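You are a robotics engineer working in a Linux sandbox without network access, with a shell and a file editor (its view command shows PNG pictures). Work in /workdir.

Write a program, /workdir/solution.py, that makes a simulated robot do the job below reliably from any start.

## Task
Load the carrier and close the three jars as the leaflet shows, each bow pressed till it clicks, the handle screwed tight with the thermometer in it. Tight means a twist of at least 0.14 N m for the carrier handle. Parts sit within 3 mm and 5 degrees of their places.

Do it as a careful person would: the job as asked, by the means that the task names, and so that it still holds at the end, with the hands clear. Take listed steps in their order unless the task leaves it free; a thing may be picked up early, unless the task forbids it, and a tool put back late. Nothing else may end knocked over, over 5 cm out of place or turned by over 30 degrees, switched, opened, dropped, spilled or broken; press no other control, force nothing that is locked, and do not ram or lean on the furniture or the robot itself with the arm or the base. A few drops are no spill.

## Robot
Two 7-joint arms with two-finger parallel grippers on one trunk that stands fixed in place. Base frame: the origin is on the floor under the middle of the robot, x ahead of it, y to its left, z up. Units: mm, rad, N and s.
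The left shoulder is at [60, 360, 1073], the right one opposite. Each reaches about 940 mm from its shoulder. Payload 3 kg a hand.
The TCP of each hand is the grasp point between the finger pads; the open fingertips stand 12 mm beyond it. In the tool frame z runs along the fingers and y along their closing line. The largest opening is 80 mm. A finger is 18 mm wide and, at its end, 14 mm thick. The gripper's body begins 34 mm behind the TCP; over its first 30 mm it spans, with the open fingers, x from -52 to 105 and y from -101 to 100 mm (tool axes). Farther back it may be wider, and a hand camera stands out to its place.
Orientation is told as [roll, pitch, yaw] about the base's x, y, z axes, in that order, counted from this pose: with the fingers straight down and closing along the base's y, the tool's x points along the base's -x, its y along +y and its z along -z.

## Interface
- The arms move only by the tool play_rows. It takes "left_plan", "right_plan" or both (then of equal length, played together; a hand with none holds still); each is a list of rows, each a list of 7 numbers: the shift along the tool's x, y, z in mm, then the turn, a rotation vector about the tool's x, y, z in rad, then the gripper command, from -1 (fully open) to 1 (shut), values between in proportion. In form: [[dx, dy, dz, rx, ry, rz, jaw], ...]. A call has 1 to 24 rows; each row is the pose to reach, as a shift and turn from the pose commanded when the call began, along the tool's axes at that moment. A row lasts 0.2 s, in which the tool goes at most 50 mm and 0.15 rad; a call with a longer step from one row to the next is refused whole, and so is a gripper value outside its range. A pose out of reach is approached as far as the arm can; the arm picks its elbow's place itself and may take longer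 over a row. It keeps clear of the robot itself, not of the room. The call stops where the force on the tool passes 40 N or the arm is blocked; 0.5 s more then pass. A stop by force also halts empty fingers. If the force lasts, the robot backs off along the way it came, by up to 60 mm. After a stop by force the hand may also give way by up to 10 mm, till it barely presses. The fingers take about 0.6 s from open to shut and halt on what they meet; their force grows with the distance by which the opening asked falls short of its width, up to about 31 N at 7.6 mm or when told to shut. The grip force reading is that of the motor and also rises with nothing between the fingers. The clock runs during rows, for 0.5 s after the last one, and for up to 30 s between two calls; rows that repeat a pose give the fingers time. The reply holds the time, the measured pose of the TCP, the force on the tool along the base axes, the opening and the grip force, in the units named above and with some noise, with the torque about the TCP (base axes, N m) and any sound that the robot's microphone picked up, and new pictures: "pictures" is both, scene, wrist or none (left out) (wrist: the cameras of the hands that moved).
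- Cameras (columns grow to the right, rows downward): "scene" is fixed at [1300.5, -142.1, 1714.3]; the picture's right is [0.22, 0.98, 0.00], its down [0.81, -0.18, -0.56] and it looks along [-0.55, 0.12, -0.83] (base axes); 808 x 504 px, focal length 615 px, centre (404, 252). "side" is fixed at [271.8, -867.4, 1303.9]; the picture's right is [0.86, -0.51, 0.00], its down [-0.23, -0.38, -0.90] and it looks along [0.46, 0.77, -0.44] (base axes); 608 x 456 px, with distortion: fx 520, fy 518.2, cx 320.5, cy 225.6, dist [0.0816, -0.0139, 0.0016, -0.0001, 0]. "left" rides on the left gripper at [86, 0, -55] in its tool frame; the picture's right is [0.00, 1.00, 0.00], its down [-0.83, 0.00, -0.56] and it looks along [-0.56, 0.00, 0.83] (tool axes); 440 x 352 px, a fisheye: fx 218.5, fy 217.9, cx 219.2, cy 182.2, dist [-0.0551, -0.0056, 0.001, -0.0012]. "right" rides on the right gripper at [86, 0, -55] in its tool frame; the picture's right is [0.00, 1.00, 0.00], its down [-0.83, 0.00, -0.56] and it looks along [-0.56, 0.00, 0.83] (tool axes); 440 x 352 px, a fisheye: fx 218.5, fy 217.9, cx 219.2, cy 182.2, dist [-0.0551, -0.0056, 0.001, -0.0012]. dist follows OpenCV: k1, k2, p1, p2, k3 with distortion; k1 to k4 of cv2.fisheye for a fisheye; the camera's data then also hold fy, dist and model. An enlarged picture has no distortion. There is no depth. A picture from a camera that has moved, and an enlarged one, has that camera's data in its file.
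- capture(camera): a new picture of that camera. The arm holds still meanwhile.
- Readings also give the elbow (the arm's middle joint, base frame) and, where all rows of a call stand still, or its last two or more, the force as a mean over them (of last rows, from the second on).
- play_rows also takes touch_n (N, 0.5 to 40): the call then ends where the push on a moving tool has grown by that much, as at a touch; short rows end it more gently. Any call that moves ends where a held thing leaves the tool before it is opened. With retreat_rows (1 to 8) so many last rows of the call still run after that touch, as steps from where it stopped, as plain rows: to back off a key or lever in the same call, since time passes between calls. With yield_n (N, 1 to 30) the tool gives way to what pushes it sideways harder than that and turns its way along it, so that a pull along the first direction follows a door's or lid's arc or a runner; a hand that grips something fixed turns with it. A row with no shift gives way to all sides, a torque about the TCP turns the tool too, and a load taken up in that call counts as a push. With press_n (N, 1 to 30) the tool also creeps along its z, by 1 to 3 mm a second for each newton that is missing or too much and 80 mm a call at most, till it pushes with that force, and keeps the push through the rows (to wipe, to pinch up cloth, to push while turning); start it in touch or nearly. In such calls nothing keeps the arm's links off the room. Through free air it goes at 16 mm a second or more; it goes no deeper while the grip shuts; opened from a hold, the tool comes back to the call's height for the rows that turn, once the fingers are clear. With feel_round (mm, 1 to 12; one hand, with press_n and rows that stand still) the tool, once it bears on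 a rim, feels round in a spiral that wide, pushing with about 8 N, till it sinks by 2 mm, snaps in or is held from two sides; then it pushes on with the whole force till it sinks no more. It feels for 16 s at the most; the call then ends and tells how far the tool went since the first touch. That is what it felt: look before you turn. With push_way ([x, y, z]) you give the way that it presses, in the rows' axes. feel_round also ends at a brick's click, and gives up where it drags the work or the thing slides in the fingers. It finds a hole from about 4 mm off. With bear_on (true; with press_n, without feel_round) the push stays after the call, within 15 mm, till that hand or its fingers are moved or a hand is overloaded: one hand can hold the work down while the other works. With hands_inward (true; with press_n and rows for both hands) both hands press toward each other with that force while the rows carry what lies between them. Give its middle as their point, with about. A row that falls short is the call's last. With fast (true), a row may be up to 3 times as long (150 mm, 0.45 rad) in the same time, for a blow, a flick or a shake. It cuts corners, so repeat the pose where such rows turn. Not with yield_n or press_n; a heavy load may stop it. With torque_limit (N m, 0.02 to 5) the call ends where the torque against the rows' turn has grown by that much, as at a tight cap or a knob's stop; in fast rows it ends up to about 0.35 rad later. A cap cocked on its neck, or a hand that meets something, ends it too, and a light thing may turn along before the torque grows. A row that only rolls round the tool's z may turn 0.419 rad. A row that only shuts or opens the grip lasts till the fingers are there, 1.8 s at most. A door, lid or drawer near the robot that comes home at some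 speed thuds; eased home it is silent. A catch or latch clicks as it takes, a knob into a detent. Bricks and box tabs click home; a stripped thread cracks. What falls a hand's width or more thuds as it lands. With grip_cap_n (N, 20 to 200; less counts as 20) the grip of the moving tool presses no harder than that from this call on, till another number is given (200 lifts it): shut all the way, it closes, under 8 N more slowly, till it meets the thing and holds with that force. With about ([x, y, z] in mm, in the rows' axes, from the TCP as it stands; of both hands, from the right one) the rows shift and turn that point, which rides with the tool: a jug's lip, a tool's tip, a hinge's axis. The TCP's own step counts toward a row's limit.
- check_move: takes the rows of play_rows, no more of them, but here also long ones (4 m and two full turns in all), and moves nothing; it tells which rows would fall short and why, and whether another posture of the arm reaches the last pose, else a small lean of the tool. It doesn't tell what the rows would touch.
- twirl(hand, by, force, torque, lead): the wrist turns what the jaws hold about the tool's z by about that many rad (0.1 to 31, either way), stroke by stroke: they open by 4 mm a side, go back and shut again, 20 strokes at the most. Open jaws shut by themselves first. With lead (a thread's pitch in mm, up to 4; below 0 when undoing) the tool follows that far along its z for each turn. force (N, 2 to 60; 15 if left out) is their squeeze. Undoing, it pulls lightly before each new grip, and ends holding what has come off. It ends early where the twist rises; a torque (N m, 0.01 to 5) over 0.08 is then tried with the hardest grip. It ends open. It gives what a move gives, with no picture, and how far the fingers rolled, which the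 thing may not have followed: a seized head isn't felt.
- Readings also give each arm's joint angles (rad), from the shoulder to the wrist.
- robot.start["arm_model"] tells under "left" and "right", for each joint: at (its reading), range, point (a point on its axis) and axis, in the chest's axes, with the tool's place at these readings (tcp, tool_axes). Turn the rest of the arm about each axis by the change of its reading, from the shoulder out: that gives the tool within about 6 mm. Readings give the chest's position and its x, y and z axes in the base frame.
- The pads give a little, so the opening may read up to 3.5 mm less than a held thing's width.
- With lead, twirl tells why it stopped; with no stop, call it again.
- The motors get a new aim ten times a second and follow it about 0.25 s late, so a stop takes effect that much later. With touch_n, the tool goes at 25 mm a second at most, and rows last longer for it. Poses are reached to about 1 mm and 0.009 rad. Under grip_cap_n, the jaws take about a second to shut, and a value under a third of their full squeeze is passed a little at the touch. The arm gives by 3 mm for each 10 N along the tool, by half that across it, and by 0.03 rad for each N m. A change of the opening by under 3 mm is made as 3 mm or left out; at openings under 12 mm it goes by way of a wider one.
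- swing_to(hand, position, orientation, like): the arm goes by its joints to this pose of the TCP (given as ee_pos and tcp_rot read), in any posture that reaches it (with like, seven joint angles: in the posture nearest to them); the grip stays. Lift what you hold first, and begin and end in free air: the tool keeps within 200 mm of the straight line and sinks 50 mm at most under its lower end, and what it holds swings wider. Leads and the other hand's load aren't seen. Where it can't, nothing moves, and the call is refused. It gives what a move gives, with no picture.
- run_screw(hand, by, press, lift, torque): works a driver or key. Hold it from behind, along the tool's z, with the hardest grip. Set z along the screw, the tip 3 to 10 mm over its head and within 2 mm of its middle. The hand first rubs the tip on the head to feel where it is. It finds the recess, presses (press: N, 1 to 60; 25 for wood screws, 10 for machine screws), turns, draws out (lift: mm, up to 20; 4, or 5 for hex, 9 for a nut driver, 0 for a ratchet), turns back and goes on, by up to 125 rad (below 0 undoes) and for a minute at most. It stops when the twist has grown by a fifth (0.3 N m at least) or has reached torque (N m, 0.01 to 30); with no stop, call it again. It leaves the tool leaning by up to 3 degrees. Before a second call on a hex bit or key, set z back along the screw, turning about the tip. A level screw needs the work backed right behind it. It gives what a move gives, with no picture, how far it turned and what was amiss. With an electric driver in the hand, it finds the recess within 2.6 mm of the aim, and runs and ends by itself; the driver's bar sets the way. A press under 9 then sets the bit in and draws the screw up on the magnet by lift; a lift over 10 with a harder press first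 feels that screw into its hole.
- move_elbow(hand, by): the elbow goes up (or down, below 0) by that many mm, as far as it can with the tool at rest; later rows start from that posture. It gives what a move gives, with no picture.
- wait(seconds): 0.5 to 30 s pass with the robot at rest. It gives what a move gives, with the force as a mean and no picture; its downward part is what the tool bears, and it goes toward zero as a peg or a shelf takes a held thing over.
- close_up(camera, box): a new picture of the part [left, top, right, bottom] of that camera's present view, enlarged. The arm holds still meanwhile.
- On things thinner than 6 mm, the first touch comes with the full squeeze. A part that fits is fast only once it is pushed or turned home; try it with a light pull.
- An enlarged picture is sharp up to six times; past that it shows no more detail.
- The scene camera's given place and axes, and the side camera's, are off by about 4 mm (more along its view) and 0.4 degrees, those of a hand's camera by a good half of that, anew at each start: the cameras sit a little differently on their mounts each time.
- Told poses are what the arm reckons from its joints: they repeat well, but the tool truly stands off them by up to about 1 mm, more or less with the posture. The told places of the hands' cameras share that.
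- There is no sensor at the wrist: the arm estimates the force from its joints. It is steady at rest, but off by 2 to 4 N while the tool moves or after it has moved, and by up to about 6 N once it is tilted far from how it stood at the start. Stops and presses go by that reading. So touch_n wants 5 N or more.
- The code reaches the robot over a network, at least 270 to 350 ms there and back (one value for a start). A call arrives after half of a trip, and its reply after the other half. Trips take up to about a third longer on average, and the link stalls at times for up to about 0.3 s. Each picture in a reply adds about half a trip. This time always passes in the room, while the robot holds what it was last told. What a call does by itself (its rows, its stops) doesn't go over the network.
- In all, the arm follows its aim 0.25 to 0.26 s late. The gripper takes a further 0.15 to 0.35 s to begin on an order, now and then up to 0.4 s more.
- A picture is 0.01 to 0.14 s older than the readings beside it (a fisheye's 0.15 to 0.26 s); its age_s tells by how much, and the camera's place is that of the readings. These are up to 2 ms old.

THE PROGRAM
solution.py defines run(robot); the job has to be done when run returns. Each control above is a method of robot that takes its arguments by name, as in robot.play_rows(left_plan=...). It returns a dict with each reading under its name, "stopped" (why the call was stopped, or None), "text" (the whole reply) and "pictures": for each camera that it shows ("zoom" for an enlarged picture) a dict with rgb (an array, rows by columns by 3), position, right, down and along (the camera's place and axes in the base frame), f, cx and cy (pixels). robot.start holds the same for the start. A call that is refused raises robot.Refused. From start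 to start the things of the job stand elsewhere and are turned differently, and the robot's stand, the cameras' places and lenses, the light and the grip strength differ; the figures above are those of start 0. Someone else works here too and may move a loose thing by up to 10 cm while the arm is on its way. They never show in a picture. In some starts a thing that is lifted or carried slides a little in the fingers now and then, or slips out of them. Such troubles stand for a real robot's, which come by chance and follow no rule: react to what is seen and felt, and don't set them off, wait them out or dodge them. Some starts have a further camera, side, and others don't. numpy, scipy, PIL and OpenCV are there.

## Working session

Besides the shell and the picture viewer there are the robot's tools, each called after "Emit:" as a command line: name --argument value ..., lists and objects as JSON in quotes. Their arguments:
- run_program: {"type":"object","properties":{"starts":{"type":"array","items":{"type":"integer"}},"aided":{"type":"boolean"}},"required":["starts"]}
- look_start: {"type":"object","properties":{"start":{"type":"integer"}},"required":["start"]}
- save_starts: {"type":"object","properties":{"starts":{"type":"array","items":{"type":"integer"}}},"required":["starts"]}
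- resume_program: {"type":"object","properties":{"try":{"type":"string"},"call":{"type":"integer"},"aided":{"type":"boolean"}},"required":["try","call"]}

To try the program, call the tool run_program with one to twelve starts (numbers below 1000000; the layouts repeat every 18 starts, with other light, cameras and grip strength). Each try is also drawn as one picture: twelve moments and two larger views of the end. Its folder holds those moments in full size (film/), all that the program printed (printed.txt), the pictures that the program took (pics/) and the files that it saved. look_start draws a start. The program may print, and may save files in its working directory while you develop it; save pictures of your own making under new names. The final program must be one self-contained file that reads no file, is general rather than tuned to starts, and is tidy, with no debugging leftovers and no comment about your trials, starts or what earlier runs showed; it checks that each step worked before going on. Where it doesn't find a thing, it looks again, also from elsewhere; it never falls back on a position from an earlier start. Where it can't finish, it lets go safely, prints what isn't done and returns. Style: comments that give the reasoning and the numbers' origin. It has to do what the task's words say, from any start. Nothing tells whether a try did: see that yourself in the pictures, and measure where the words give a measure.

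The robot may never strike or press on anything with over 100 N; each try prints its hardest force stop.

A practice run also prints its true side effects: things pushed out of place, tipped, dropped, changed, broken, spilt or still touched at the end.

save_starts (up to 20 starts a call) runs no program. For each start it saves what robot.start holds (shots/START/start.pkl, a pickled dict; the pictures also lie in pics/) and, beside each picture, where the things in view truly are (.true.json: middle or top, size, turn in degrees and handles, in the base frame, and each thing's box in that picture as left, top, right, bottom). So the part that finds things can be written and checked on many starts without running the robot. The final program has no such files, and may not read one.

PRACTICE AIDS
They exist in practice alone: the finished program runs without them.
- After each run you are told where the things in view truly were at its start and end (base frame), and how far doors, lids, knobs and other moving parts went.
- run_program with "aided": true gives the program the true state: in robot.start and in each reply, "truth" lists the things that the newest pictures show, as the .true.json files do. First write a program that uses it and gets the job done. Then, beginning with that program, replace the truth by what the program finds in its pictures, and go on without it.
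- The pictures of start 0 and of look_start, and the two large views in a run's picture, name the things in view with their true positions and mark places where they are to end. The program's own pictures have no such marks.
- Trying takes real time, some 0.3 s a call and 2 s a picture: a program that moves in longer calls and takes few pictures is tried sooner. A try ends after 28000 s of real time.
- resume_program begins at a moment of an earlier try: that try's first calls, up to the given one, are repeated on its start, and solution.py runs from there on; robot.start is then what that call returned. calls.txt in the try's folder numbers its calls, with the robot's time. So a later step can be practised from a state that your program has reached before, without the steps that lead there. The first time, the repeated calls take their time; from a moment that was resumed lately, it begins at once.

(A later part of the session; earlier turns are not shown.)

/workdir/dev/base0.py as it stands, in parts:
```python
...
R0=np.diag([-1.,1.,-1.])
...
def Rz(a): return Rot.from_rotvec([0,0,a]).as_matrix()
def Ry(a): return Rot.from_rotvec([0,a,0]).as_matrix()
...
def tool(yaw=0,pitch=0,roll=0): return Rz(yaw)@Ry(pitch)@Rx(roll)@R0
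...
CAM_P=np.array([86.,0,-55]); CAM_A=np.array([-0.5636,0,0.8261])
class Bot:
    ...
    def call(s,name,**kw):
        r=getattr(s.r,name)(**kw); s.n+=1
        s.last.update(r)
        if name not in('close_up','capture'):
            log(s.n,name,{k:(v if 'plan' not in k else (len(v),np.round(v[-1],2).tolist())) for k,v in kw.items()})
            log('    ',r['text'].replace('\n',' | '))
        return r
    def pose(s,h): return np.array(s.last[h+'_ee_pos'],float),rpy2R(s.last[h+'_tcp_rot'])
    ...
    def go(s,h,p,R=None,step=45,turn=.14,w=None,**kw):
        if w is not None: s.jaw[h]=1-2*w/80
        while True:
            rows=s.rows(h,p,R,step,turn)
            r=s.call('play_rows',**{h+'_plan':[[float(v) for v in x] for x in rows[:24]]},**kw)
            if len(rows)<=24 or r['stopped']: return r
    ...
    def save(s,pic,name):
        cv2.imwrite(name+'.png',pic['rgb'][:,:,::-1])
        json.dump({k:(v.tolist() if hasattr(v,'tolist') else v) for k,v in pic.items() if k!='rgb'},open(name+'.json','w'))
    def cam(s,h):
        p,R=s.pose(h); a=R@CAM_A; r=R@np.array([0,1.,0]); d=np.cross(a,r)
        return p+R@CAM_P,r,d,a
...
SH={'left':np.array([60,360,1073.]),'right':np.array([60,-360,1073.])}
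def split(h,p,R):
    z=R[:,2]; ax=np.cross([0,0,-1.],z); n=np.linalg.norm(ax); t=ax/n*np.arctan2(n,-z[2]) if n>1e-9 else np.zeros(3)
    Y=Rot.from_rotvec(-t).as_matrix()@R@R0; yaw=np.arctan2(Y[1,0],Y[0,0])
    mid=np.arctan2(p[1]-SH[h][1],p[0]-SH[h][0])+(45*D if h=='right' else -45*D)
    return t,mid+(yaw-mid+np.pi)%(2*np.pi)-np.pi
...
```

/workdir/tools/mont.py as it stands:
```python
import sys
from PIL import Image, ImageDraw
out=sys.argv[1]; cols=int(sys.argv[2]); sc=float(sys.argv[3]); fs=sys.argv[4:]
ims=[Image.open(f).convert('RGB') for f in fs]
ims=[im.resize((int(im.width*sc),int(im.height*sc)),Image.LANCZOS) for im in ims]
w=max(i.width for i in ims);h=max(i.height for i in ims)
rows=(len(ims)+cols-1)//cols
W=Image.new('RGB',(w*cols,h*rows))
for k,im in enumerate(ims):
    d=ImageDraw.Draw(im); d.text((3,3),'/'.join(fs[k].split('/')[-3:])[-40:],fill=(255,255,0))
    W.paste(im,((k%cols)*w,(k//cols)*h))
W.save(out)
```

```bash
cd /workdir && cat runs/014_start3/servo.txt | sed -e 's/  */ /g'
```

```text
arrive cmd [ 0. 0. 60.] got [-0.5 0.4 60.2] err [-0.5 0.4 0.2] rot [-4. 6. -0.]
down cmd [0. 0. 0.] got [-0.5 0.4 0.6] err [-0.5 0.4 0.6] rot [-2. 5. -0.]
wait cmd [0. 0. 0.] got [-0.5 0.4 0.4] err [-0.5 0.4 0.4] rot [-2. 5. -0.]
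step0 cmd [0.4 0. 0. ] got [ 0.3 -0.3 0.3] err [-0.1 -0.3 0.3] rot [-2. 5. -0.]
step0 cmd [0.8 0. 0. ] got [0.9 0.6 0.1] err [0.1 0.6 0.1] rot [-2. 5. -0.]
step0 cmd [1.2 0. 0. ] got [0.9 0.6 0.1] err [-0.3 0.6 0.1] rot [-2. 5. -0.]
step0 cmd [1.6 0. 0. ] got [1.8 0.1 0.4] err [0.2 0.1 0.4] rot [-2. 5. -0.]
step0 cmd [1.2 0. 0. ] got [0.9 0.4 0.3] err [-0.3 0.4 0.3] rot [-2. 5. -0.]
step0 cmd [0.8 0. 0. ] got [0.9 0.4 0.4] err [0.1 0.4 0.4] rot [-2. 5. -0.]
step0 cmd [0.4 0. 0. ] got [0.9 0.4 0.4] err [0.5 0.4 0.4] rot [-2. 5. -0.]
step0 cmd [0. 0. 0.] got [0. 0.4 0. ] err [0. 0.4 0. ] rot [-2. 5. -0.]
step1 cmd [0. 0.4 0. ] got [ 0. 0.3 -0.1] err [ 0. -0.1 -0.1] rot [-2. 5. -0.]
step1 cmd [0. 0.8 0. ] got [ 0. 0.3 -0.1] err [ 0. -0.5 -0.1] rot [-2. 5. -0.]
step1 cmd [0. 1.2 0. ] got [-0.2 1.7 -0.2] err [-0.2 0.5 -0.2] rot [-2. 5. -0.]
step1 cmd [0. 1.6 0. ] got [-0.2 1.7 -0.2] err [-0.2 0.1 -0.2] rot [-2. 5. -0.]
step1 cmd [0. 1.2 0. ] got [-0.2 1.7 -0.2] err [-0.2 0.5 -0.2] rot [-2. 5. -0.]
step1 cmd [0. 0.8 0. ] got [-0.2 1.7 -0.2] err [-0.2 0.9 -0.2] rot [-2. 5. -0.]
step1 cmd [0. 0.4 0. ] got [-0.1 0.2 -0.1] err [-0.1 -0.2 -0.1] rot [-2. 5. -0.]
step1 cmd [0. 0. 0.] got [-0.1 0.3 -0.1] err [-0.1 0.3 -0.1] rot [-2. 5. -0.]
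step2 cmd [0. 0. 0.4] got [-0.1 0.2 -0.1] err [-0.1 0.2 -0.5] rot [-2. 5. -0.]
step2 cmd [0. 0. 0.8] got [0. 0.3 0.8] err [0. 0.3 0. ] rot [-2. 5. -0.]
step2 cmd [0. 0. 1.2] got [0. 0.3 0.8] err [ 0. 0.3 -0.4] rot [-2. 5. -0.]
step2 cmd [0. 0. 1.6] got [-0.1 0.3 1.8] err [-0.1 0.3 0.2] rot [-2. 5. -0.]
step2 cmd [0. 0. 1.2] got [0. 0.2 0.7] err [ 0. 0.2 -0.5] rot [-2. 5. -0.]
step2 cmd [0. 0. 0.8] got [0. 0.2 0.8] err [0. 0.2 0. ] rot [-2. 5. -0.]
step2 cmd [0. 0. 0.4] got [0. 0.2 0.8] err [0. 0.2 0.4] rot [-2. 5. -0.]
step2 cmd [0. 0. 0.] got [ 0.1 0.4 -0.4] err [ 0.1 0.4 -0.4] rot [-2. 5. -0.]
hop [0. 0. 0.] cmd [-0.1 -0.4 0.4] got [0.1 0.4 0.4] err [0.2 0.8 0. ] rot [-2. 5. -0.]
hop [0. 0. 0.] cmd [-0.2 -0.8 0. ] got [-0.7 -0.4 -0.1] err [-0.5 0.4 -0.1] rot [-2. 5. -0.]
hop [0. 0. 0.] cmd [ 0.5 -0.4 0.1] got [ 0.7 -0.1 0. ] err [ 0.2 0.3 -0.1] rot [-2. 5. -0.]
hop [ 0.7 -0.5 0. ] cmd [ 0.5 -0.8 0.1] got [ 0.7 -0.1 0.5] err [0.2 0.7 0.4] rot [-2. 5. -0.]
hop [ 0.7 -0.5 0. ] cmd [ 0.5 -1.2 -0.4] got [ 0.3 -1. -0.5] err [-0.2 0.2 -0.1] rot [-2. 5. -0.]
hop [ 0.7 -0.5 0. ] cmd [ 0.9 -0.7 0.1] got [ 1. -0.1 0.1] err [0.1 0.6 0. ] rot [-2. 5. -0.]
hop [-0.6 0.9 0. ] cmd [-0.7 0.3 -0. ] got [-0.6 1.1 0.4] err [0.1 0.8 0.4] rot [-2. 5. -0.]
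hop [-0.6 0.9 0. ] cmd [-0.7 0.1 -0.4] got [-0.5 -0.3 -0.7] err [ 0.2 -0.4 -0.3] rot [-2. 5. -0.]
hop [-0.6 0.9 0. ] cmd [-0.8 1.3 0.3] got [-0.7 2.1 0.1] err [ 0.1 0.8 -0.2] rot [-2. 5. -0.]
slant [0. 0. 0.] cmd [-0.1 -0.8 0.2] got [ 0. -0.4 -0.2] err [ 0.1 0.4 -0.4] rot [-2. 5. -0.]
slant [0. 0. 0.] cmd [-0.1 -0.4 0.4] got [-0.3 -0.5 0.3] err [-0.2 -0.1 -0.1] rot [-2. 5. -0.]
slant [0. 0. 0.] cmd [0.2 0.1 0.1] got [-0.3 0.3 -0.4] err [-0.5 0.2 -0.5] rot [-2. 5. -0.]
slant [ 0.7 -0.5 0. ] cmd [ 1.2 -0.7 0.5] got [ 0.8 -0.2 0.4] err [-0.4 0.5 -0.1] rot [-2. 5. -0.]
slant [ 0.7 -0.5 0. ] cmd [ 1.1 -1. 0.1] got [ 0.4 -0.6 0. ] err [-0.7 0.4 -0.1] rot [-2. 5. -0.]
slant [ 0.7 -0.5 0. ] cmd [ 1.4 -0.9 0.1] got [ 1.1 -0.6 0.1] err [-0.3 0.3 0. ] rot [-2. 5. -0.]
slant [-0.6 0.9 0. ] cmd [-0.3 0.6 -0. ] got [-0.3 0.9 0. ] err [-0. 0.3 0. ] rot [-2. 5. -0.]
slant [-0.6 0.9 0. ] cmd [-0.6 0.6 0. ] got [-0.6 0.7 -0.2] err [-0. 0.1 -0.2] rot [-2. 5. -0.]
slant [-0.6 0.9 0. ] cmd [-0.6 0.8 0.2] got [-0.5 1.2 0.4] err [0.1 0.4 0.2] rot [-2. 5. -0.]
arrive cmd [ 0. 0. 60.] got [-0.4 0.6 60.3] err [-0.4 0.6 0.3] rot [ 1. -5. 6.]
down cmd [0. 0. 0.] got [0.1 0. 0.4] err [0.1 0. 0.4] rot [ 1. -2. -0.]
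wait cmd [0. 0. 0.] got [ 0. -0.1 0.3] err [ 0. -0.1 0.3] rot [ 0. 0. -0.]
step0 cmd [0.4 0. 0. ] got [ 0. -0.1 0.3] err [-0.4 -0.1 0.3] rot [ 0. 0. -0.]
step0 cmd [0.8 0. 0. ] got [ 0. -0.1 0.3] err [-0.8 -0.1 0.3] rot [ 0. 0. -0.]
step0 cmd [1.2 0. 0. ] got [0.6 0.8 0.1] err [-0.6 0.8 0.1] rot [ 0. 0. -0.]
step0 cmd [1.6 0. 0. ] got [1.5 0.2 0.1] err [-0.1 0.2 0.1] rot [ 0. 0. -0.]
step0 cmd [1.2 0. 0. ] got [1.4 0.3 0.1] err [0.2 0.3 0.1] rot [ 1. -2. -0.]
step0 cmd [0.8 0. 0. ] got [0.5 0.9 0.1] err [-0.3 0.9 0.1] rot [ 1. -2. -0.]
step0 cmd [0.4 0. 0. ] got [0.2 0.4 0.1] err [-0.2 0.4 0.1] rot [ 1. -2. -0.]
step0 cmd [0. 0. 0.] got [ 0.1 0.4 -0.1] err [ 0.1 0.4 -0.1] rot [ 0. 0. -0.]
step1 cmd [0. 0.4 0. ] got [ 0.1 0.4 -0.1] err [ 0.1 0. -0.1] rot [ 0. 0. -0.]
step1 cmd [0. 0.8 0. ] got [-0.7 1.1 0. ] err [-0.7 0.3 0. ] rot [ 1. -2. -0.]
step1 cmd [0. 1.2 0. ] got [-0.4 1.5 0. ] err [-0.4 0.3 0. ] rot [ 0. 0. -0.]
step1 cmd [0. 1.6 0. ] got [-0.2 1.4 0.3] err [-0.2 -0.2 0.3] rot [ 1. -2. -0.]
step1 cmd [0. 1.2 0. ] got [-0.2 1.4 0.3] err [-0.2 0.2 0.3] rot [ 0. 0. -0.]
step1 cmd [0. 0.8 0. ] got [-0.2 1.4 0.3] err [-0.2 0.6 0.3] rot [ 0. 0. -0.]
step1 cmd [0. 0.4 0. ] got [-0.2 1.4 0.3] err [-0.2 1. 0.3] rot [ 0. 0. -0.]
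step1 cmd [0. 0. 0.] got [ 0.4 0.3 -0.2] err [ 0.4 0.3 -0.2] rot [ 0. 0. -0.]
step2 cmd [0. 0. 0.4] got [ 0.4 0.4 -0.2] err [ 0.4 0.4 -0.6] rot [ 0. 0. -0.]
step2 cmd [0. 0. 0.8] got [0.3 0.3 1. ] err [0.3 0.3 0.2] rot [ 1. -2. -0.]
step2 cmd [0. 0. 1.2] got [0.3 0.3 1. ] err [ 0.3 0.3 -0.2] rot [ 0. 0. -0.]
step2 cmd [0. 0. 1.6] got [0.2 0.4 2.1] err [0.2 0.4 0.5] rot [ 0. 0. -0.]
step2 cmd [0. 0. 1.2] got [0.2 0.5 1. ] err [ 0.2 0.5 -0.2] rot [ 0. 0. -0.]
step2 cmd [0. 0. 0.8] got [0.2 0.5 1. ] err [0.2 0.5 0.2] rot [ 0. 0. -0.]
step2 cmd [0. 0. 0.4] got [0.2 0.5 1. ] err [0.2 0.5 0.6] rot [ 0. 0. -0.]
step2 cmd [0. 0. 0.] got [ 0.3 0.5 -0.1] err [ 0.3 0.5 -0.1] rot [ 0. 0. -0.]
hop [0. 0. 0.] cmd [-0.3 -0.5 0.1] got [-0.5 -0.5 0.2] err [-0.2 0. 0.1] rot [ 0. 0. -0.]
hop [0. 0. 0.] cmd [ 0.2 0. -0.1] got [0.2 0.4 0.3] err [0. 0.4 0.4] rot [ 0. 0. -0.]
hop [0. 0. 0.] cmd [ 0. -0.4 -0.4] got [-0.1 -0.2 -0.2] err [-0.1 0.2 0.2] rot [ 0. 0. -0.]
hop [ 0.7 -0.5 0. ] cmd [ 0.8 -0.7 -0.2] got [ 0.4 -0.3 0. ] err [-0.4 0.4 0.2] rot [ 0. 0. -0.]
hop [ 0.7 -0.5 0. ] cmd [ 1.1 -0.9 -0.2] got [ 0.9 -0.3 -0.4] err [-0.2 0.6 -0.2] rot [ 0. 0. -0.]
hop [ 0.7 -0.5 0. ] cmd [ 0.9 -1.1 0.2] got [ 0.8 -0.5 0.4] err [-0.1 0.6 0.2] rot [ 0. 0. -0.]
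hop [-0.6 0.9 0. ] cmd [-0.5 0.3 -0.2] got [-0.5 0.8 -0.1] err [-0. 0.5 0.1] rot [ 0. 0. -0.]
hop [-0.6 0.9 0. ] cmd [-0.6 0.4 -0.1] got [-0.5 0.8 -0.1] err [0.1 0.4 0. ] rot [ 0. 0. -0.]
hop [-0.6 0.9 0. ] cmd [-0.7 0.5 -0. ] got [-0.6 0.8 -0.1] err [ 0.1 0.3 -0.1] rot [ 0. 0. -0.]
slant [0. 0. 0.] cmd [-0.1 -0.3 0.1] got [0.1 0.2 0.1] err [0.2 0.5 0. ] rot [ 0. 0. -0.]
slant [0. 0. 0.] cmd [-0.2 -0.5 -0. ] got [-0.2 -0.5 0. ] err [-0. 0. 0.] rot [ 0. 0. -0.]
slant [0. 0. 0.] cmd [ 0. -0. -0.] got [ 0.3 -0.2 0.1] err [ 0.3 -0.2 0.1] rot [ 0. 0. -0.]
slant [ 0.7 -0.5 0. ] cmd [ 0.4 -0.3 -0.1] got [0.3 0.2 0.2] err [-0.1 0.5 0.3] rot [ 0. 0. -0.]
slant [ 0.7 -0.5 0. ] cmd [ 0.8 -1. -0.3] got [ 0.6 -1.1 -0.3] err [-0.2 -0.1 0. ] rot [ 0. 0. -0.]
slant [ 0.7 -0.5 0. ] cmd [ 0.9 -0.4 -0. ] got [ 0.3 -0.2 -0.2] err [-0.6 0.2 -0.2] rot [ 0. 0. -0.]
slant [-0.6 0.9 0. ] cmd [0. 0.7 0.2] got [0.1 1.1 0.3] err [0.1 0.4 0.1] rot [ 0. 0. -0.]
slant [-0.6 0.9 0. ] cmd [-0.7 0.5 -0.1] got [-0.2 0.9 0.1] err [0.5 0.4 0.2] rot [ 0. 0. -0.]
slant [-0.6 0.9 0. ] cmd [-1.1 0.5 -0.2] got [-1.1 0.7 -0.2] err [-0. 0.2 0. ] rot [ 0. 0. -0.]
```

```bash
cd /workdir && ls runs/013_start3/pics | head -8; cat runs/013_start3/pics/$(ls runs/013_start3/pics | grep json | sed -n 2p); echo; ls runs/010_start14/pics | head; du -sh runs; df -h . | tail -1
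```

```text
042_zoom.json
042_zoom.png
043_scene.json
043_scene.png
049_zoom.json
049_zoom.png
052_zoom.json
052_zoom.png
{"position": [1197.9, -416.0, 1615.6], "right": [0.5843, 0.8116, 0.0], "down": [0.6379, -0.4592, -0.6183], "along": [-0.5018, 0.3612, -0.786], "f": 479.3, "cx": 404.0, "cy": 252.0, "age_s": 0.081}
216_zoom.json
216_zoom.png
217_scene.json
217_scene.png
220_zoom.json
220_zoom.png
223_zoom.json
223_zoom.png
224_right.json
224_right.png
155M	runs
/dev/vda        252G  1.6G   80G   2% /
```

View /workdir/start0/pics/000_side.png

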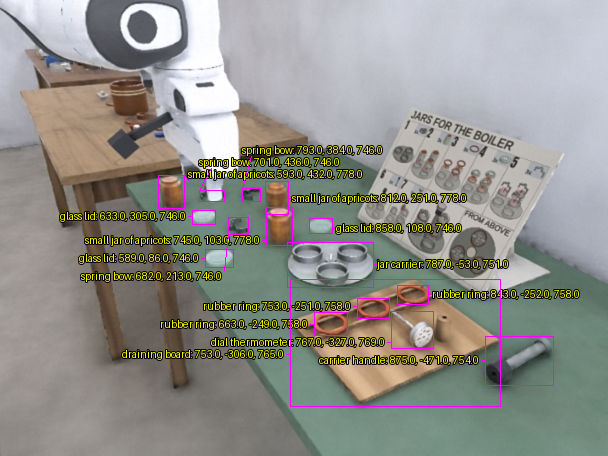

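```bash
cd /workdir && cat > dev/e13.py <<'EOF'
def reach(h,p,R,margin=12):
    z=R[:,2]; F=p-207*z; v=SH[h]-F; u=v-z*(v@z); u/=np.linalg.norm(u)
    if np.linalg.norm(F+88*u-SH[h])>719-margin: return False
    a=np.arctan2(np.cross(u,R[:,0])@-z,u@R[:,0]); a=a if h=='right' else -a
    a=(a-45*D+np.pi)%(2*np.pi)-np.pi
    return abs(a)<150*D
def run(robot):
    b=Bot(robot); L,R='left','right'; rng=np.random.default_rng(int(b.last['left_ee_pos'][0]*10))
    ALL={}
    def snap(h,pts,name):
        c,r,d,a=b.cam(h); v=np.asarray(pts,float)-c; x,y,z=v@r,v@d,v@a
        th=np.arctan2(np.hypot(x,y),z); td=th*(1-.0551*th**2-.0056*th**4); q=np.maximum(np.hypot(x,y),1e-9)
        u,w=219.2+218.5*td*x/q,182.2+217.9*td*y/q
        cu,cw=(u.min()+u.max())/2,(w.min()+w.max())/2; m=max(np.ptp(u),np.ptp(w))/2
        box=[max(0,cu-m),max(0,cw-m),min(440,cu+m),min(352,cw+m)]
        rr=b.call('close_up',camera=h,box=[int(round(t)) for t in box]); pic=dict(rr['pictures']['zoom'])
        p,Q=b.pose(h); pic.update(hand=h,tcp=p,R=Q,truth=rr.get('truth'),box=[float(t) for t in box],width=b.last[h+'_gripper_width']); b.save(pic,name)
        for t in rr.get('truth') or []: ALL[t['name'],tuple(t['centre'])]=t
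    def ball(P,r): return [np.array(P)+r*np.array(v) for v in np.vstack([np.eye(3),-np.eye(3)])]
    for h,s in((L,1),(R,-1)):
        for i,y in enumerate((600,300)):
            b.go(h,[740,s*(y-86),1010],tool(-s*90*D))
            for j,(x0,x1) in enumerate(((500,780),(740,1020))):
                snap(h,[[x,s*yy,740] for x in(x0,x1) for yy in(y+50,y-290)],f'sur_{h[0]}{i}{j}')
        b.go(h,[480,s*420,1010],tool(-s*45*D))
    json.dump(list(ALL.values()),open('all.json','w'))
    T=list(ALL.values()); C=[t for t in T if t['name']=='jar carrier'][0]
    def view(h,P,rad,dist,name,yaws,tilt0=0):
        P=np.array(P,float); az=np.arctan2(*(P-SH[h])[1::-1])
        for tilt in range(tilt0,50,10):
            for yaw in yaws:
                Q=Rz(az)@Ry(-tilt*D)@Rz(yaw*D)@R0; p=P-Q@CAM_A*dist-Q@CAM_P
                low=min((p+Q@v)[2] for v in np.array([[105,0,-36],[0,54,12],[0,-54,12],[0,101,-34],[0,-101,-34],[-52,0,-34]]))
                if reach(h,p,Q) and low>826 and p[0]<860:
                    c,_=b.cmd(h); b.go(h,[c[0],c[1],max(c[2],900)]); b.go(h,[p[0],p[1],max(p[2],900)],Q); r=b.go(h,p,Q)
                    snap(h,ball(P,rad),name); return
        print('no view',name)
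    for h,s in((L,1),(R,-1)):
        for i,(yw,tl) in enumerate((([0],0),([-s*90],0),([-s*180],0),([-s*180],30))):
            view(h,C['centre'],100,210,f'car_{h[0]}{i}',yw,tl)
        for i,t in enumerate(T):
            n=t['name'].split()[-1]; P=np.array(t['centre'],float)
            if n in('carrier','board','leaflet'): continue
            if min(SH,key=lambda k:np.linalg.norm((P-SH[k])[:2]))!=h: continue
            if n=='apricots': n='jar'; P[2]=795
            rad={'handle':80,'thermometer':62}.get(n,48)
            view(h,P,rad,175 if rad<50 else 195,f'{n}_{i}',list(rng.permutation(np.arange(-180,180,30))))
        c,_=b.cmd(h); b.go(h,[c[0],c[1],950]); b.go(h,[480,s*420,1010],tool(-s*45*D))
EOF
cat dev/base0.py dev/e13.py > solution.py
```

```text
(no output)
```

Emit:
run_program --starts '[0,1]' --aided true

```text
start 0: the program ran to its end; ended at 139 s after 85 calls; force stops 0; side effects: none; picture: runs/015_start0/film.png
truly, at the start (base frame, mm): jar carrier middle [787.0, -53.0, 751.0], turned -88.0 degrees; small jar of apricots middle [745.0, 103.0, 778.0], turned 71.0 degrees; rubber ring middle [663.0, -249.0, 758.0], turned -91.0 degrees; glass lid middle [589.0, 86.0, 746.0], turned 49.0 degrees; small jar of apricots middle [593.0, 432.0, 778.0], turned 124.0 degrees; rubber ring middle [753.0, -251.0, 758.0], turned -91.0 degrees; glass lid middle [858.0, 108.0, 746.0], turned 125.0 degrees; small jar of apricots middle [812.0, 251.0, 778.0], turned 21.0 degrees; rubber ring middle [843.0, -252.0, 758.0], turned -91.0 degrees; glass lid middle [633.0, 305.0, 746.0], turned -27.0 degrees; dial thermometer middle [767.0, -327.0, 769.0], turned 1.0 degrees; spring bow middle [682.0, 213.0, 746.0], turned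 -99.0 degrees; spring bow middle [701.0, 436.0, 746.0], turned 176.0 degrees; spring bow middle [793.0, 384.0, 746.0], turned -134.0 degrees; carrier handle middle [875.0, -471.0, 754.0], turned -85.0 degrees; draining board middle [753.0, -306.0, 765.0], turned -91.0 degrees
truly, at the end (base frame, mm): jar carrier middle [787.0, -53.0, 751.0], turned -88.0 degrees; small jar of apricots middle [745.0, 103.0, 778.0], turned 71.0 degrees; rubber ring middle [663.0, -249.0, 758.0], turned -91.0 degrees; glass lid middle [589.0, 86.0, 746.0], turned 49.0 degrees; small jar of apricots middle [593.0, 432.0, 778.0], turned 124.0 degrees; rubber ring middle [753.0, -251.0, 758.0], turned -91.0 degrees; glass lid middle [858.0, 108.0, 746.0], turned 125.0 degrees; small jar of apricots middle [812.0, 251.0, 778.0], turned 21.0 degrees; rubber ring middle [843.0, -252.0, 758.0], turned -91.0 degrees; glass lid middle [633.0, 305.0, 746.0], turned -27.0 degrees; dial thermometer middle [767.0, -327.0, 769.0], turned 1.0 degrees; spring bow middle [682.0, 213.0, 746.0], turned -99.0 degrees; spring bow middle [701.0, 436.0, 746.0], turned 176.0 degrees; spring bow middle [793.0, 384.0, 746.0], turned -134.0 degrees; carrier handle middle [875.0, -471.0, 754.0], turned -85.0 degrees; draining board middle [753.0, -306.0, 765.0], turned -91.0 degrees
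no view lid_3
no view lid_6
no view lid_9
no view bow_11
no view bow_12
no view bow_13

start 1: the program ran to its end; ended at 125 s after 78 calls; force stops 0; side effects: none; picture: runs/015_start1/film.png
truly, at the start (base frame, mm): jar carrier middle [777.0, 34.0, 751.0], turned -167.0 degrees; small jar of apricots middle [582.0, 498.0, 778.0], turned 27.0 degrees; rubber ring middle [630.0, -204.0, 758.0], turned -75.0 degrees; glass lid middle [679.0, 335.0, 746.0], turned -172.0 degrees; small jar of apricots middle [833.0, 196.0, 778.0], turned -102.0 degrees; rubber ring middle [717.0, -181.0, 758.0], turned -75.0 degrees; glass lid middle [792.0, 299.0, 746.0], turned 133.0 degrees; small jar of apricots middle [918.0, 380.0, 778.0], turned -106.0 degrees; rubber ring middle [805.0, -159.0, 758.0], turned -75.0 degrees; glass lid middle [610.0, 44.0, 746.0], turned 13.0 degrees; dial thermometer middle [889.0, -254.0, 769.0], turned -15.0 degrees; spring bow middle [571.0, 308.0, 746.0], turned -100.0 degrees; spring bow middle [697.0, 214.0, 746.0], turned 89.0 degrees; spring bow middle [794.0, 479.0, 746.0], turned -137.0 degrees; carrier handle middle [657.0, -333.0, 762.0], turned -75.0 degrees; draining board middle [731.0, -235.0, 765.0], turned -75.0 degrees
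truly, at the end (base frame, mm): jar carrier middle [777.0, 34.0, 751.0], turned -167.0 degrees; small jar of apricots middle [582.0, 498.0, 778.0], turned 27.0 degrees; rubber ring middle [630.0, -204.0, 758.0], turned -75.0 degrees; glass lid middle [679.0, 335.0, 746.0], turned -172.0 degrees; small jar of apricots middle [833.0, 196.0, 778.0], turned -102.0 degrees; rubber ring middle [717.0, -181.0, 758.0], turned -75.0 degrees; glass lid middle [792.0, 299.0, 746.0], turned 133.0 degrees; small jar of apricots middle [918.0, 380.0, 778.0], turned -106.0 degrees; rubber ring middle [805.0, -159.0, 758.0], turned -75.0 degrees; glass lid middle [610.0, 44.0, 746.0], turned 13.0 degrees; dial thermometer middle [889.0, -254.0, 769.0], turned -15.0 degrees; spring bow middle [571.0, 308.0, 746.0], turned -100.0 degrees; spring bow middle [697.0, 214.0, 746.0], turned 89.0 degrees; spring bow middle [794.0, 479.0, 746.0], turned -137.0 degrees; carrier handle middle [657.0, -333.0, 762.0], turned -75.0 degrees; draining board middle [731.0, -235.0, 765.0], turned -75.0 degrees
no view lid_3
no view lid_6
no view jar_7
no view lid_9
no view bow_11
no view bow_12
no view bow_13
```

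```bash
cd /workdir; ls runs | tail -2; python tools/mont.py /tmp/m.png 4 0.9 runs/015_start0/sur_*.png
```

```text
015_start0
015_start1
```

View /tmp/m.png

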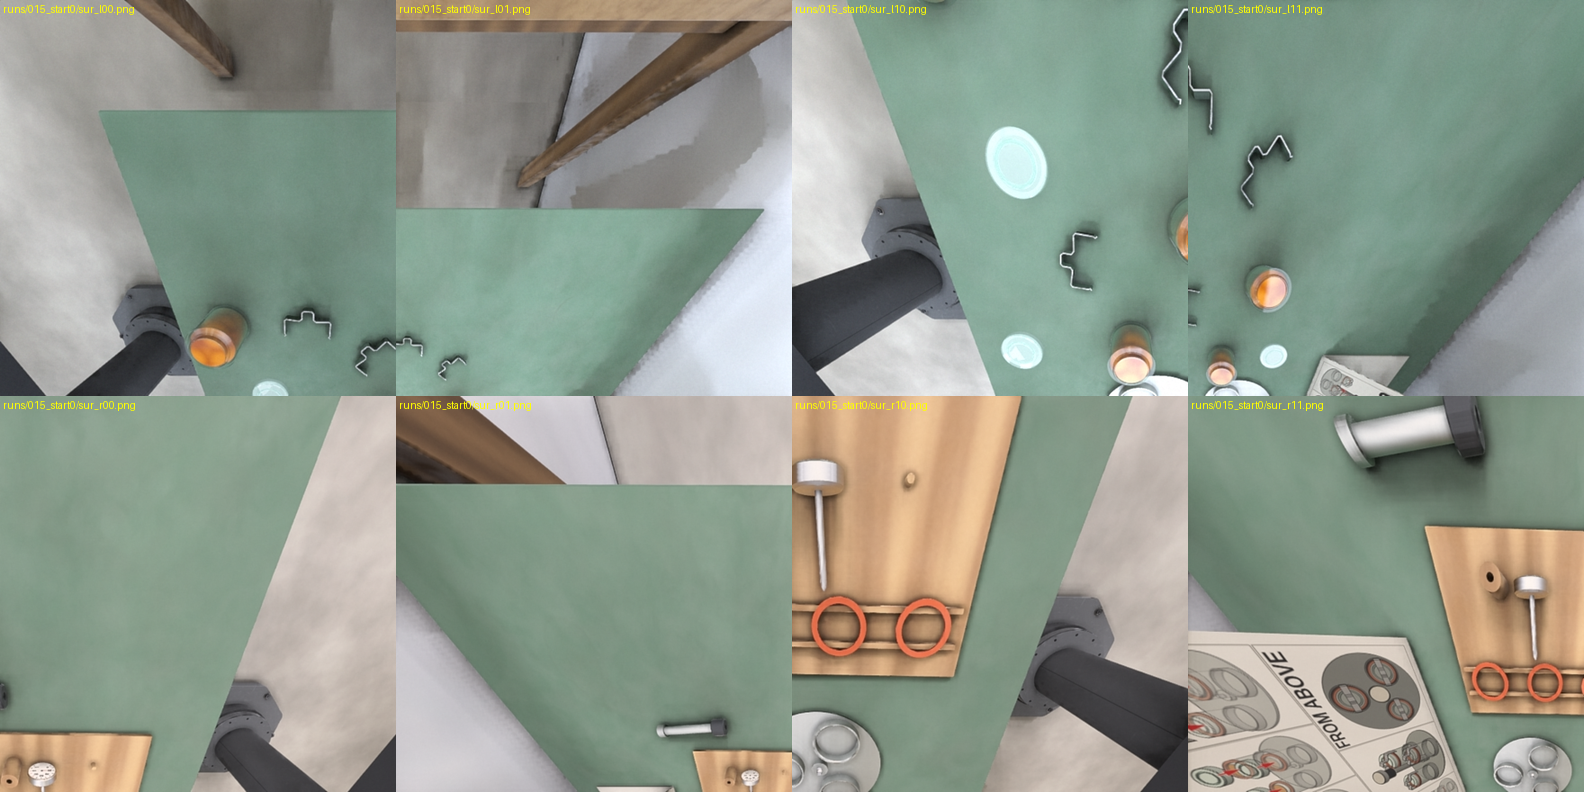

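```bash
cd /workdir && python - <<'EOF'
s=open('dev/e13.py').read()
a=s.index("    for h,s in((L,1),(R,-1)):\n        for i,y in enumerate((600,300))"); b=s.index("    json.dump(list")
s=s[:a]+'''    for h,s in((L,1),(R,-1)):
        Q=Ry(-24*D)@Rz(np.pi)@R0
        for i,(x,y) in enumerate(((650,150),(850,150),(850,450),(650,450))):
            c=np.array([x,s*y,1150.]); b.go(h,c-Q@CAM_P,Q)
            rr=b.call('close_up',camera=h,box=[119,42,319,242]); pic=dict(rr['pictures']['zoom'])
            p,Qm=b.pose(h); pic.update(hand=h,tcp=p,R=Qm,truth=rr.get('truth'),width=80); b.save(pic,f'sur_{h[0]}{i}')
            for t in rr.get('truth') or []: ALL[t['name'],tuple(t['centre'])]=t
        b.go(h,[480,s*420,1010],tool(-s*90*D))
'''+s[b:]
s=s.replace("175 if rad<50 else 195","200 if n!='jar' else 180")
open('dev/e13.py','w').write(s)
EOF
cat dev/base0.py dev/e13.py > solution.py
```

```text
(no output)
```

Emit:
run_program --starts '[0,1,2,3]' --aided true

```text
start 0: the program ran to its end; ended at 187 s after 115 calls; force stops 0; side effects: none; picture: runs/016_start0/film.png
truly, at the start (base frame, mm): jar carrier middle [787.0, -53.0, 751.0], turned -88.0 degrees; small jar of apricots middle [745.0, 103.0, 778.0], turned 71.0 degrees; rubber ring middle [663.0, -249.0, 758.0], turned -91.0 degrees; glass lid middle [589.0, 86.0, 746.0], turned 49.0 degrees; small jar of apricots middle [593.0, 432.0, 778.0], turned 124.0 degrees; rubber ring middle [753.0, -251.0, 758.0], turned -91.0 degrees; glass lid middle [858.0, 108.0, 746.0], turned 125.0 degrees; small jar of apricots middle [812.0, 251.0, 778.0], turned 21.0 degrees; rubber ring middle [843.0, -252.0, 758.0], turned -91.0 degrees; glass lid middle [633.0, 305.0, 746.0], turned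 -27.0 degrees; dial thermometer middle [767.0, -327.0, 769.0], turned 1.0 degrees; spring bow middle [682.0, 213.0, 746.0], turned -99.0 degrees; spring bow middle [701.0, 436.0, 746.0], turned 176.0 degrees; spring bow middle [793.0, 384.0, 746.0], turned -134.0 degrees; carrier handle middle [875.0, -471.0, 754.0], turned -85.0 degrees; draining board middle [753.0, -306.0, 765.0], turned -91.0 degrees
truly, at the end (base frame, mm): jar carrier middle [787.0, -53.0, 751.0], turned -88.0 degrees; small jar of apricots middle [745.0, 103.0, 778.0], turned 71.0 degrees; rubber ring middle [663.0, -249.0, 758.0], turned -91.0 degrees; glass lid middle [589.0, 86.0, 746.0], turned 49.0 degrees; small jar of apricots middle [593.0, 432.0, 778.0], turned 124.0 degrees; rubber ring middle [753.0, -251.0, 758.0], turned -91.0 degrees; glass lid middle [858.0, 108.0, 746.0], turned 125.0 degrees; small jar of apricots middle [812.0, 251.0, 778.0], turned 21.0 degrees; rubber ring middle [843.0, -252.0, 758.0], turned -91.0 degrees; glass lid middle [633.0, 305.0, 746.0], turned -27.0 degrees; dial thermometer middle [767.0, -327.0, 769.0], turned 1.0 degrees; spring bow middle [682.0, 213.0, 746.0], turned -99.0 degrees; spring bow middle [701.0, 436.0, 746.0], turned 176.0 degrees; spring bow middle [793.0, 384.0, 746.0], turned -134.0 degrees; carrier handle middle [875.0, -471.0, 754.0], turned -85.0 degrees; draining board middle [753.0, -306.0, 765.0], turned -91.0 degrees

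start 1: the program ran to its end; ended at 188 s after 114 calls; force stops 0; side effects: none; picture: runs/016_start1/film.png
truly, at the start (base frame, mm): jar carrier middle [777.0, 34.0, 751.0], turned -167.0 degrees; small jar of apricots middle [582.0, 498.0, 778.0], turned 27.0 degrees; rubber ring middle [630.0, -204.0, 758.0], turned -75.0 degrees; glass lid middle [679.0, 335.0, 746.0], turned -172.0 degrees; small jar of apricots middle [833.0, 196.0, 778.0], turned -102.0 degrees; rubber ring middle [717.0, -181.0, 758.0], turned -75.0 degrees; glass lid middle [792.0, 299.0, 746.0], turned 133.0 degrees; small jar of apricots middle [918.0, 380.0, 778.0], turned -106.0 degrees; rubber ring middle [805.0, -159.0, 758.0], turned -75.0 degrees; glass lid middle [610.0, 44.0, 746.0], turned 13.0 degrees; dial thermometer middle [889.0, -254.0, 769.0], turned -15.0 degrees; spring bow middle [571.0, 308.0, 746.0], turned -100.0 degrees; spring bow middle [697.0, 214.0, 746.0], turned 89.0 degrees; spring bow middle [794.0, 479.0, 746.0], turned -137.0 degrees; carrier handle middle [657.0, -333.0, 762.0], turned -75.0 degrees; draining board middle [731.0, -235.0, 765.0], turned -75.0 degrees
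truly, at the end (base frame, mm): jar carrier middle [777.0, 34.0, 751.0], turned -167.0 degrees; small jar of apricots middle [582.0, 498.0, 778.0], turned 27.0 degrees; rubber ring middle [630.0, -204.0, 758.0], turned -75.0 degrees; glass lid middle [679.0, 335.0, 746.0], turned -172.0 degrees; small jar of apricots middle [833.0, 196.0, 778.0], turned -102.0 degrees; rubber ring middle [717.0, -181.0, 758.0], turned -75.0 degrees; glass lid middle [792.0, 299.0, 746.0], turned 133.0 degrees; small jar of apricots middle [918.0, 380.0, 778.0], turned -106.0 degrees; rubber ring middle [805.0, -159.0, 758.0], turned -75.0 degrees; glass lid middle [610.0, 44.0, 746.0], turned 13.0 degrees; dial thermometer middle [889.0, -254.0, 769.0], turned -15.0 degrees; spring bow middle [571.0, 308.0, 746.0], turned -100.0 degrees; spring bow middle [697.0, 214.0, 746.0], turned 89.0 degrees; spring bow middle [794.0, 479.0, 746.0], turned -137.0 degrees; carrier handle middle [657.0, -333.0, 762.0], turned -75.0 degrees; draining board middle [731.0, -235.0, 765.0], turned -75.0 degrees

start 2: the program ran to its end; ended at 186 s after 116 calls; force stops 0; side effects: none; picture: runs/016_start2/film.png
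truly, at the start (base frame, mm): jar carrier middle [739.0, -105.0, 751.0], turned -89.0 degrees; small jar of apricots middle [589.0, -139.0, 778.0], turned -124.0 degrees; rubber ring middle [625.0, -274.0, 758.0], turned -89.0 degrees; glass lid middle [658.0, 326.0, 746.0], turned -69.0 degrees; small jar of apricots middle [587.0, 57.0, 778.0], turned -74.0 degrees; rubber ring middle [715.0, -273.0, 758.0], turned -89.0 degrees; glass lid middle [827.0, 194.0, 746.0], turned 118.0 degrees; small jar of apricots middle [779.0, 61.0, 778.0], turned 68.0 degrees; rubber ring middle [805.0, -271.0, 758.0], turned -89.0 degrees; glass lid middle [700.0, 167.0, 746.0], turned -92.0 degrees; dial thermometer middle [821.0, -522.0, 761.0], turned -76.0 degrees; spring bow middle [588.0, -42.0, 746.0], turned -90.0 degrees; spring bow middle [639.0, 245.0, 746.0], turned -5.0 degrees; spring bow middle [784.0, 333.0, 746.0], turned 82.0 degrees; carrier handle middle [872.0, -422.0, 758.0], turned -145.0 degrees; draining board middle [716.0, -328.0, 765.0], turned -89.0 degrees
truly, at the end (base frame, mm): jar carrier middle [739.0, -105.0, 751.0], turned -89.0 degrees; small jar of apricots middle [589.0, -139.0, 778.0], turned -124.0 degrees; rubber ring middle [625.0, -274.0, 758.0], turned -89.0 degrees; glass lid middle [658.0, 326.0, 746.0], turned -69.0 degrees; small jar of apricots middle [587.0, 57.0, 778.0], turned -74.0 degrees; rubber ring middle [715.0, -273.0, 758.0], turned -89.0 degrees; glass lid middle [827.0, 194.0, 746.0], turned 118.0 degrees; small jar of apricots middle [779.0, 61.0, 778.0], turned 68.0 degrees; rubber ring middle [805.0, -271.0, 758.0], turned -89.0 degrees; glass lid middle [700.0, 167.0, 746.0], turned -92.0 degrees;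 dial thermometer middle [821.0, -522.0, 761.0], turned -76.0 degrees; spring bow middle [588.0, -42.0, 746.0], turned -90.0 degrees; spring bow middle [639.0, 245.0, 746.0], turned -5.0 degrees; spring bow middle [784.0, 333.0, 746.0], turned 82.0 degrees; carrier handle middle [872.0, -422.0, 758.0], turned -145.0 degrees; draining board middle [716.0, -328.0, 765.0], turned -89.0 degrees

start 3: the program ran to its end; ended at 197 s after 112 calls; force stops 0; side effects: none; picture: runs/016_start3/film.png
truly, at the start (base frame, mm): jar carrier middle [746.0, 38.0, 751.0], turned 90.0 degrees; small jar of apricots middle [581.0, 15.0, 778.0], turned -28.0 degrees; rubber ring middle [630.0, -200.0, 758.0], turned -92.0 degrees; glass lid middle [578.0, 105.0, 746.0], turned -174.0 degrees; small jar of apricots middle [950.0, 321.0, 778.0], turned -126.0 degrees; rubber ring middle [720.0, -203.0, 758.0], turned -92.0 degrees; glass lid middle [743.0, 311.0, 746.0], turned -83.0 degrees; small jar of apricots middle [833.0, 250.0, 778.0], turned -88.0 degrees; rubber ring middle [810.0, -206.0, 758.0], turned -92.0 degrees; glass lid middle [798.0, 411.0, 746.0], turned -133.0 degrees; dial thermometer middle [651.0, -419.0, 752.0], turned 161.0 degrees; spring bow middle [724.0, 201.0, 746.0], turned -165.0 degrees; spring bow middle [637.0, 420.0, 746.0], turned 177.0 degrees; spring bow middle [620.0, 203.0, 746.0], turned 38.0 degrees; carrier handle middle [839.0, -387.0, 758.0], turned -152.0 degrees; draining board middle [718.0, -258.0, 765.0], turned -92.0 degrees
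truly, at the end (base frame, mm): jar carrier middle [746.0, 38.0, 751.0], turned 90.0 degrees; small jar of apricots middle [581.0, 15.0, 778.0], turned -28.0 degrees; rubber ring middle [630.0, -200.0, 758.0], turned -92.0 degrees; glass lid middle [578.0, 105.0, 746.0], turned -174.0 degrees; small jar of apricots middle [950.0, 321.0, 778.0], turned -126.0 degrees; rubber ring middle [720.0, -203.0, 758.0], turned -92.0 degrees; glass lid middle [743.0, 311.0, 746.0], turned -83.0 degrees; small jar of apricots middle [833.0, 250.0, 778.0], turned -88.0 degrees; rubber ring middle [810.0, -206.0, 758.0], turned -92.0 degrees; glass lid middle [798.0, 411.0, 746.0], turned -133.0 degrees; dial thermometer middle [651.0, -419.0, 752.0], turned 161.0 degrees; spring bow middle [724.0, 201.0, 746.0], turned -165.0 degrees; spring bow middle [637.0, 420.0, 746.0], turned 177.0 degrees; spring bow middle [620.0, 203.0, 746.0], turned 38.0 degrees; carrier handle middle [839.0, -387.0, 758.0], turned -152.0 degrees; draining board middle [718.0, -258.0, 765.0], turned -92.0 degrees
no view jar_4
```

```bash
cd /workdir; ls runs | tail -2; python tools/mont.py /tmp/m.png 4 0.9 runs/016_start3/sur_*.png runs/016_start1/sur_*.png
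```

```text
016_start2
016_start3
```

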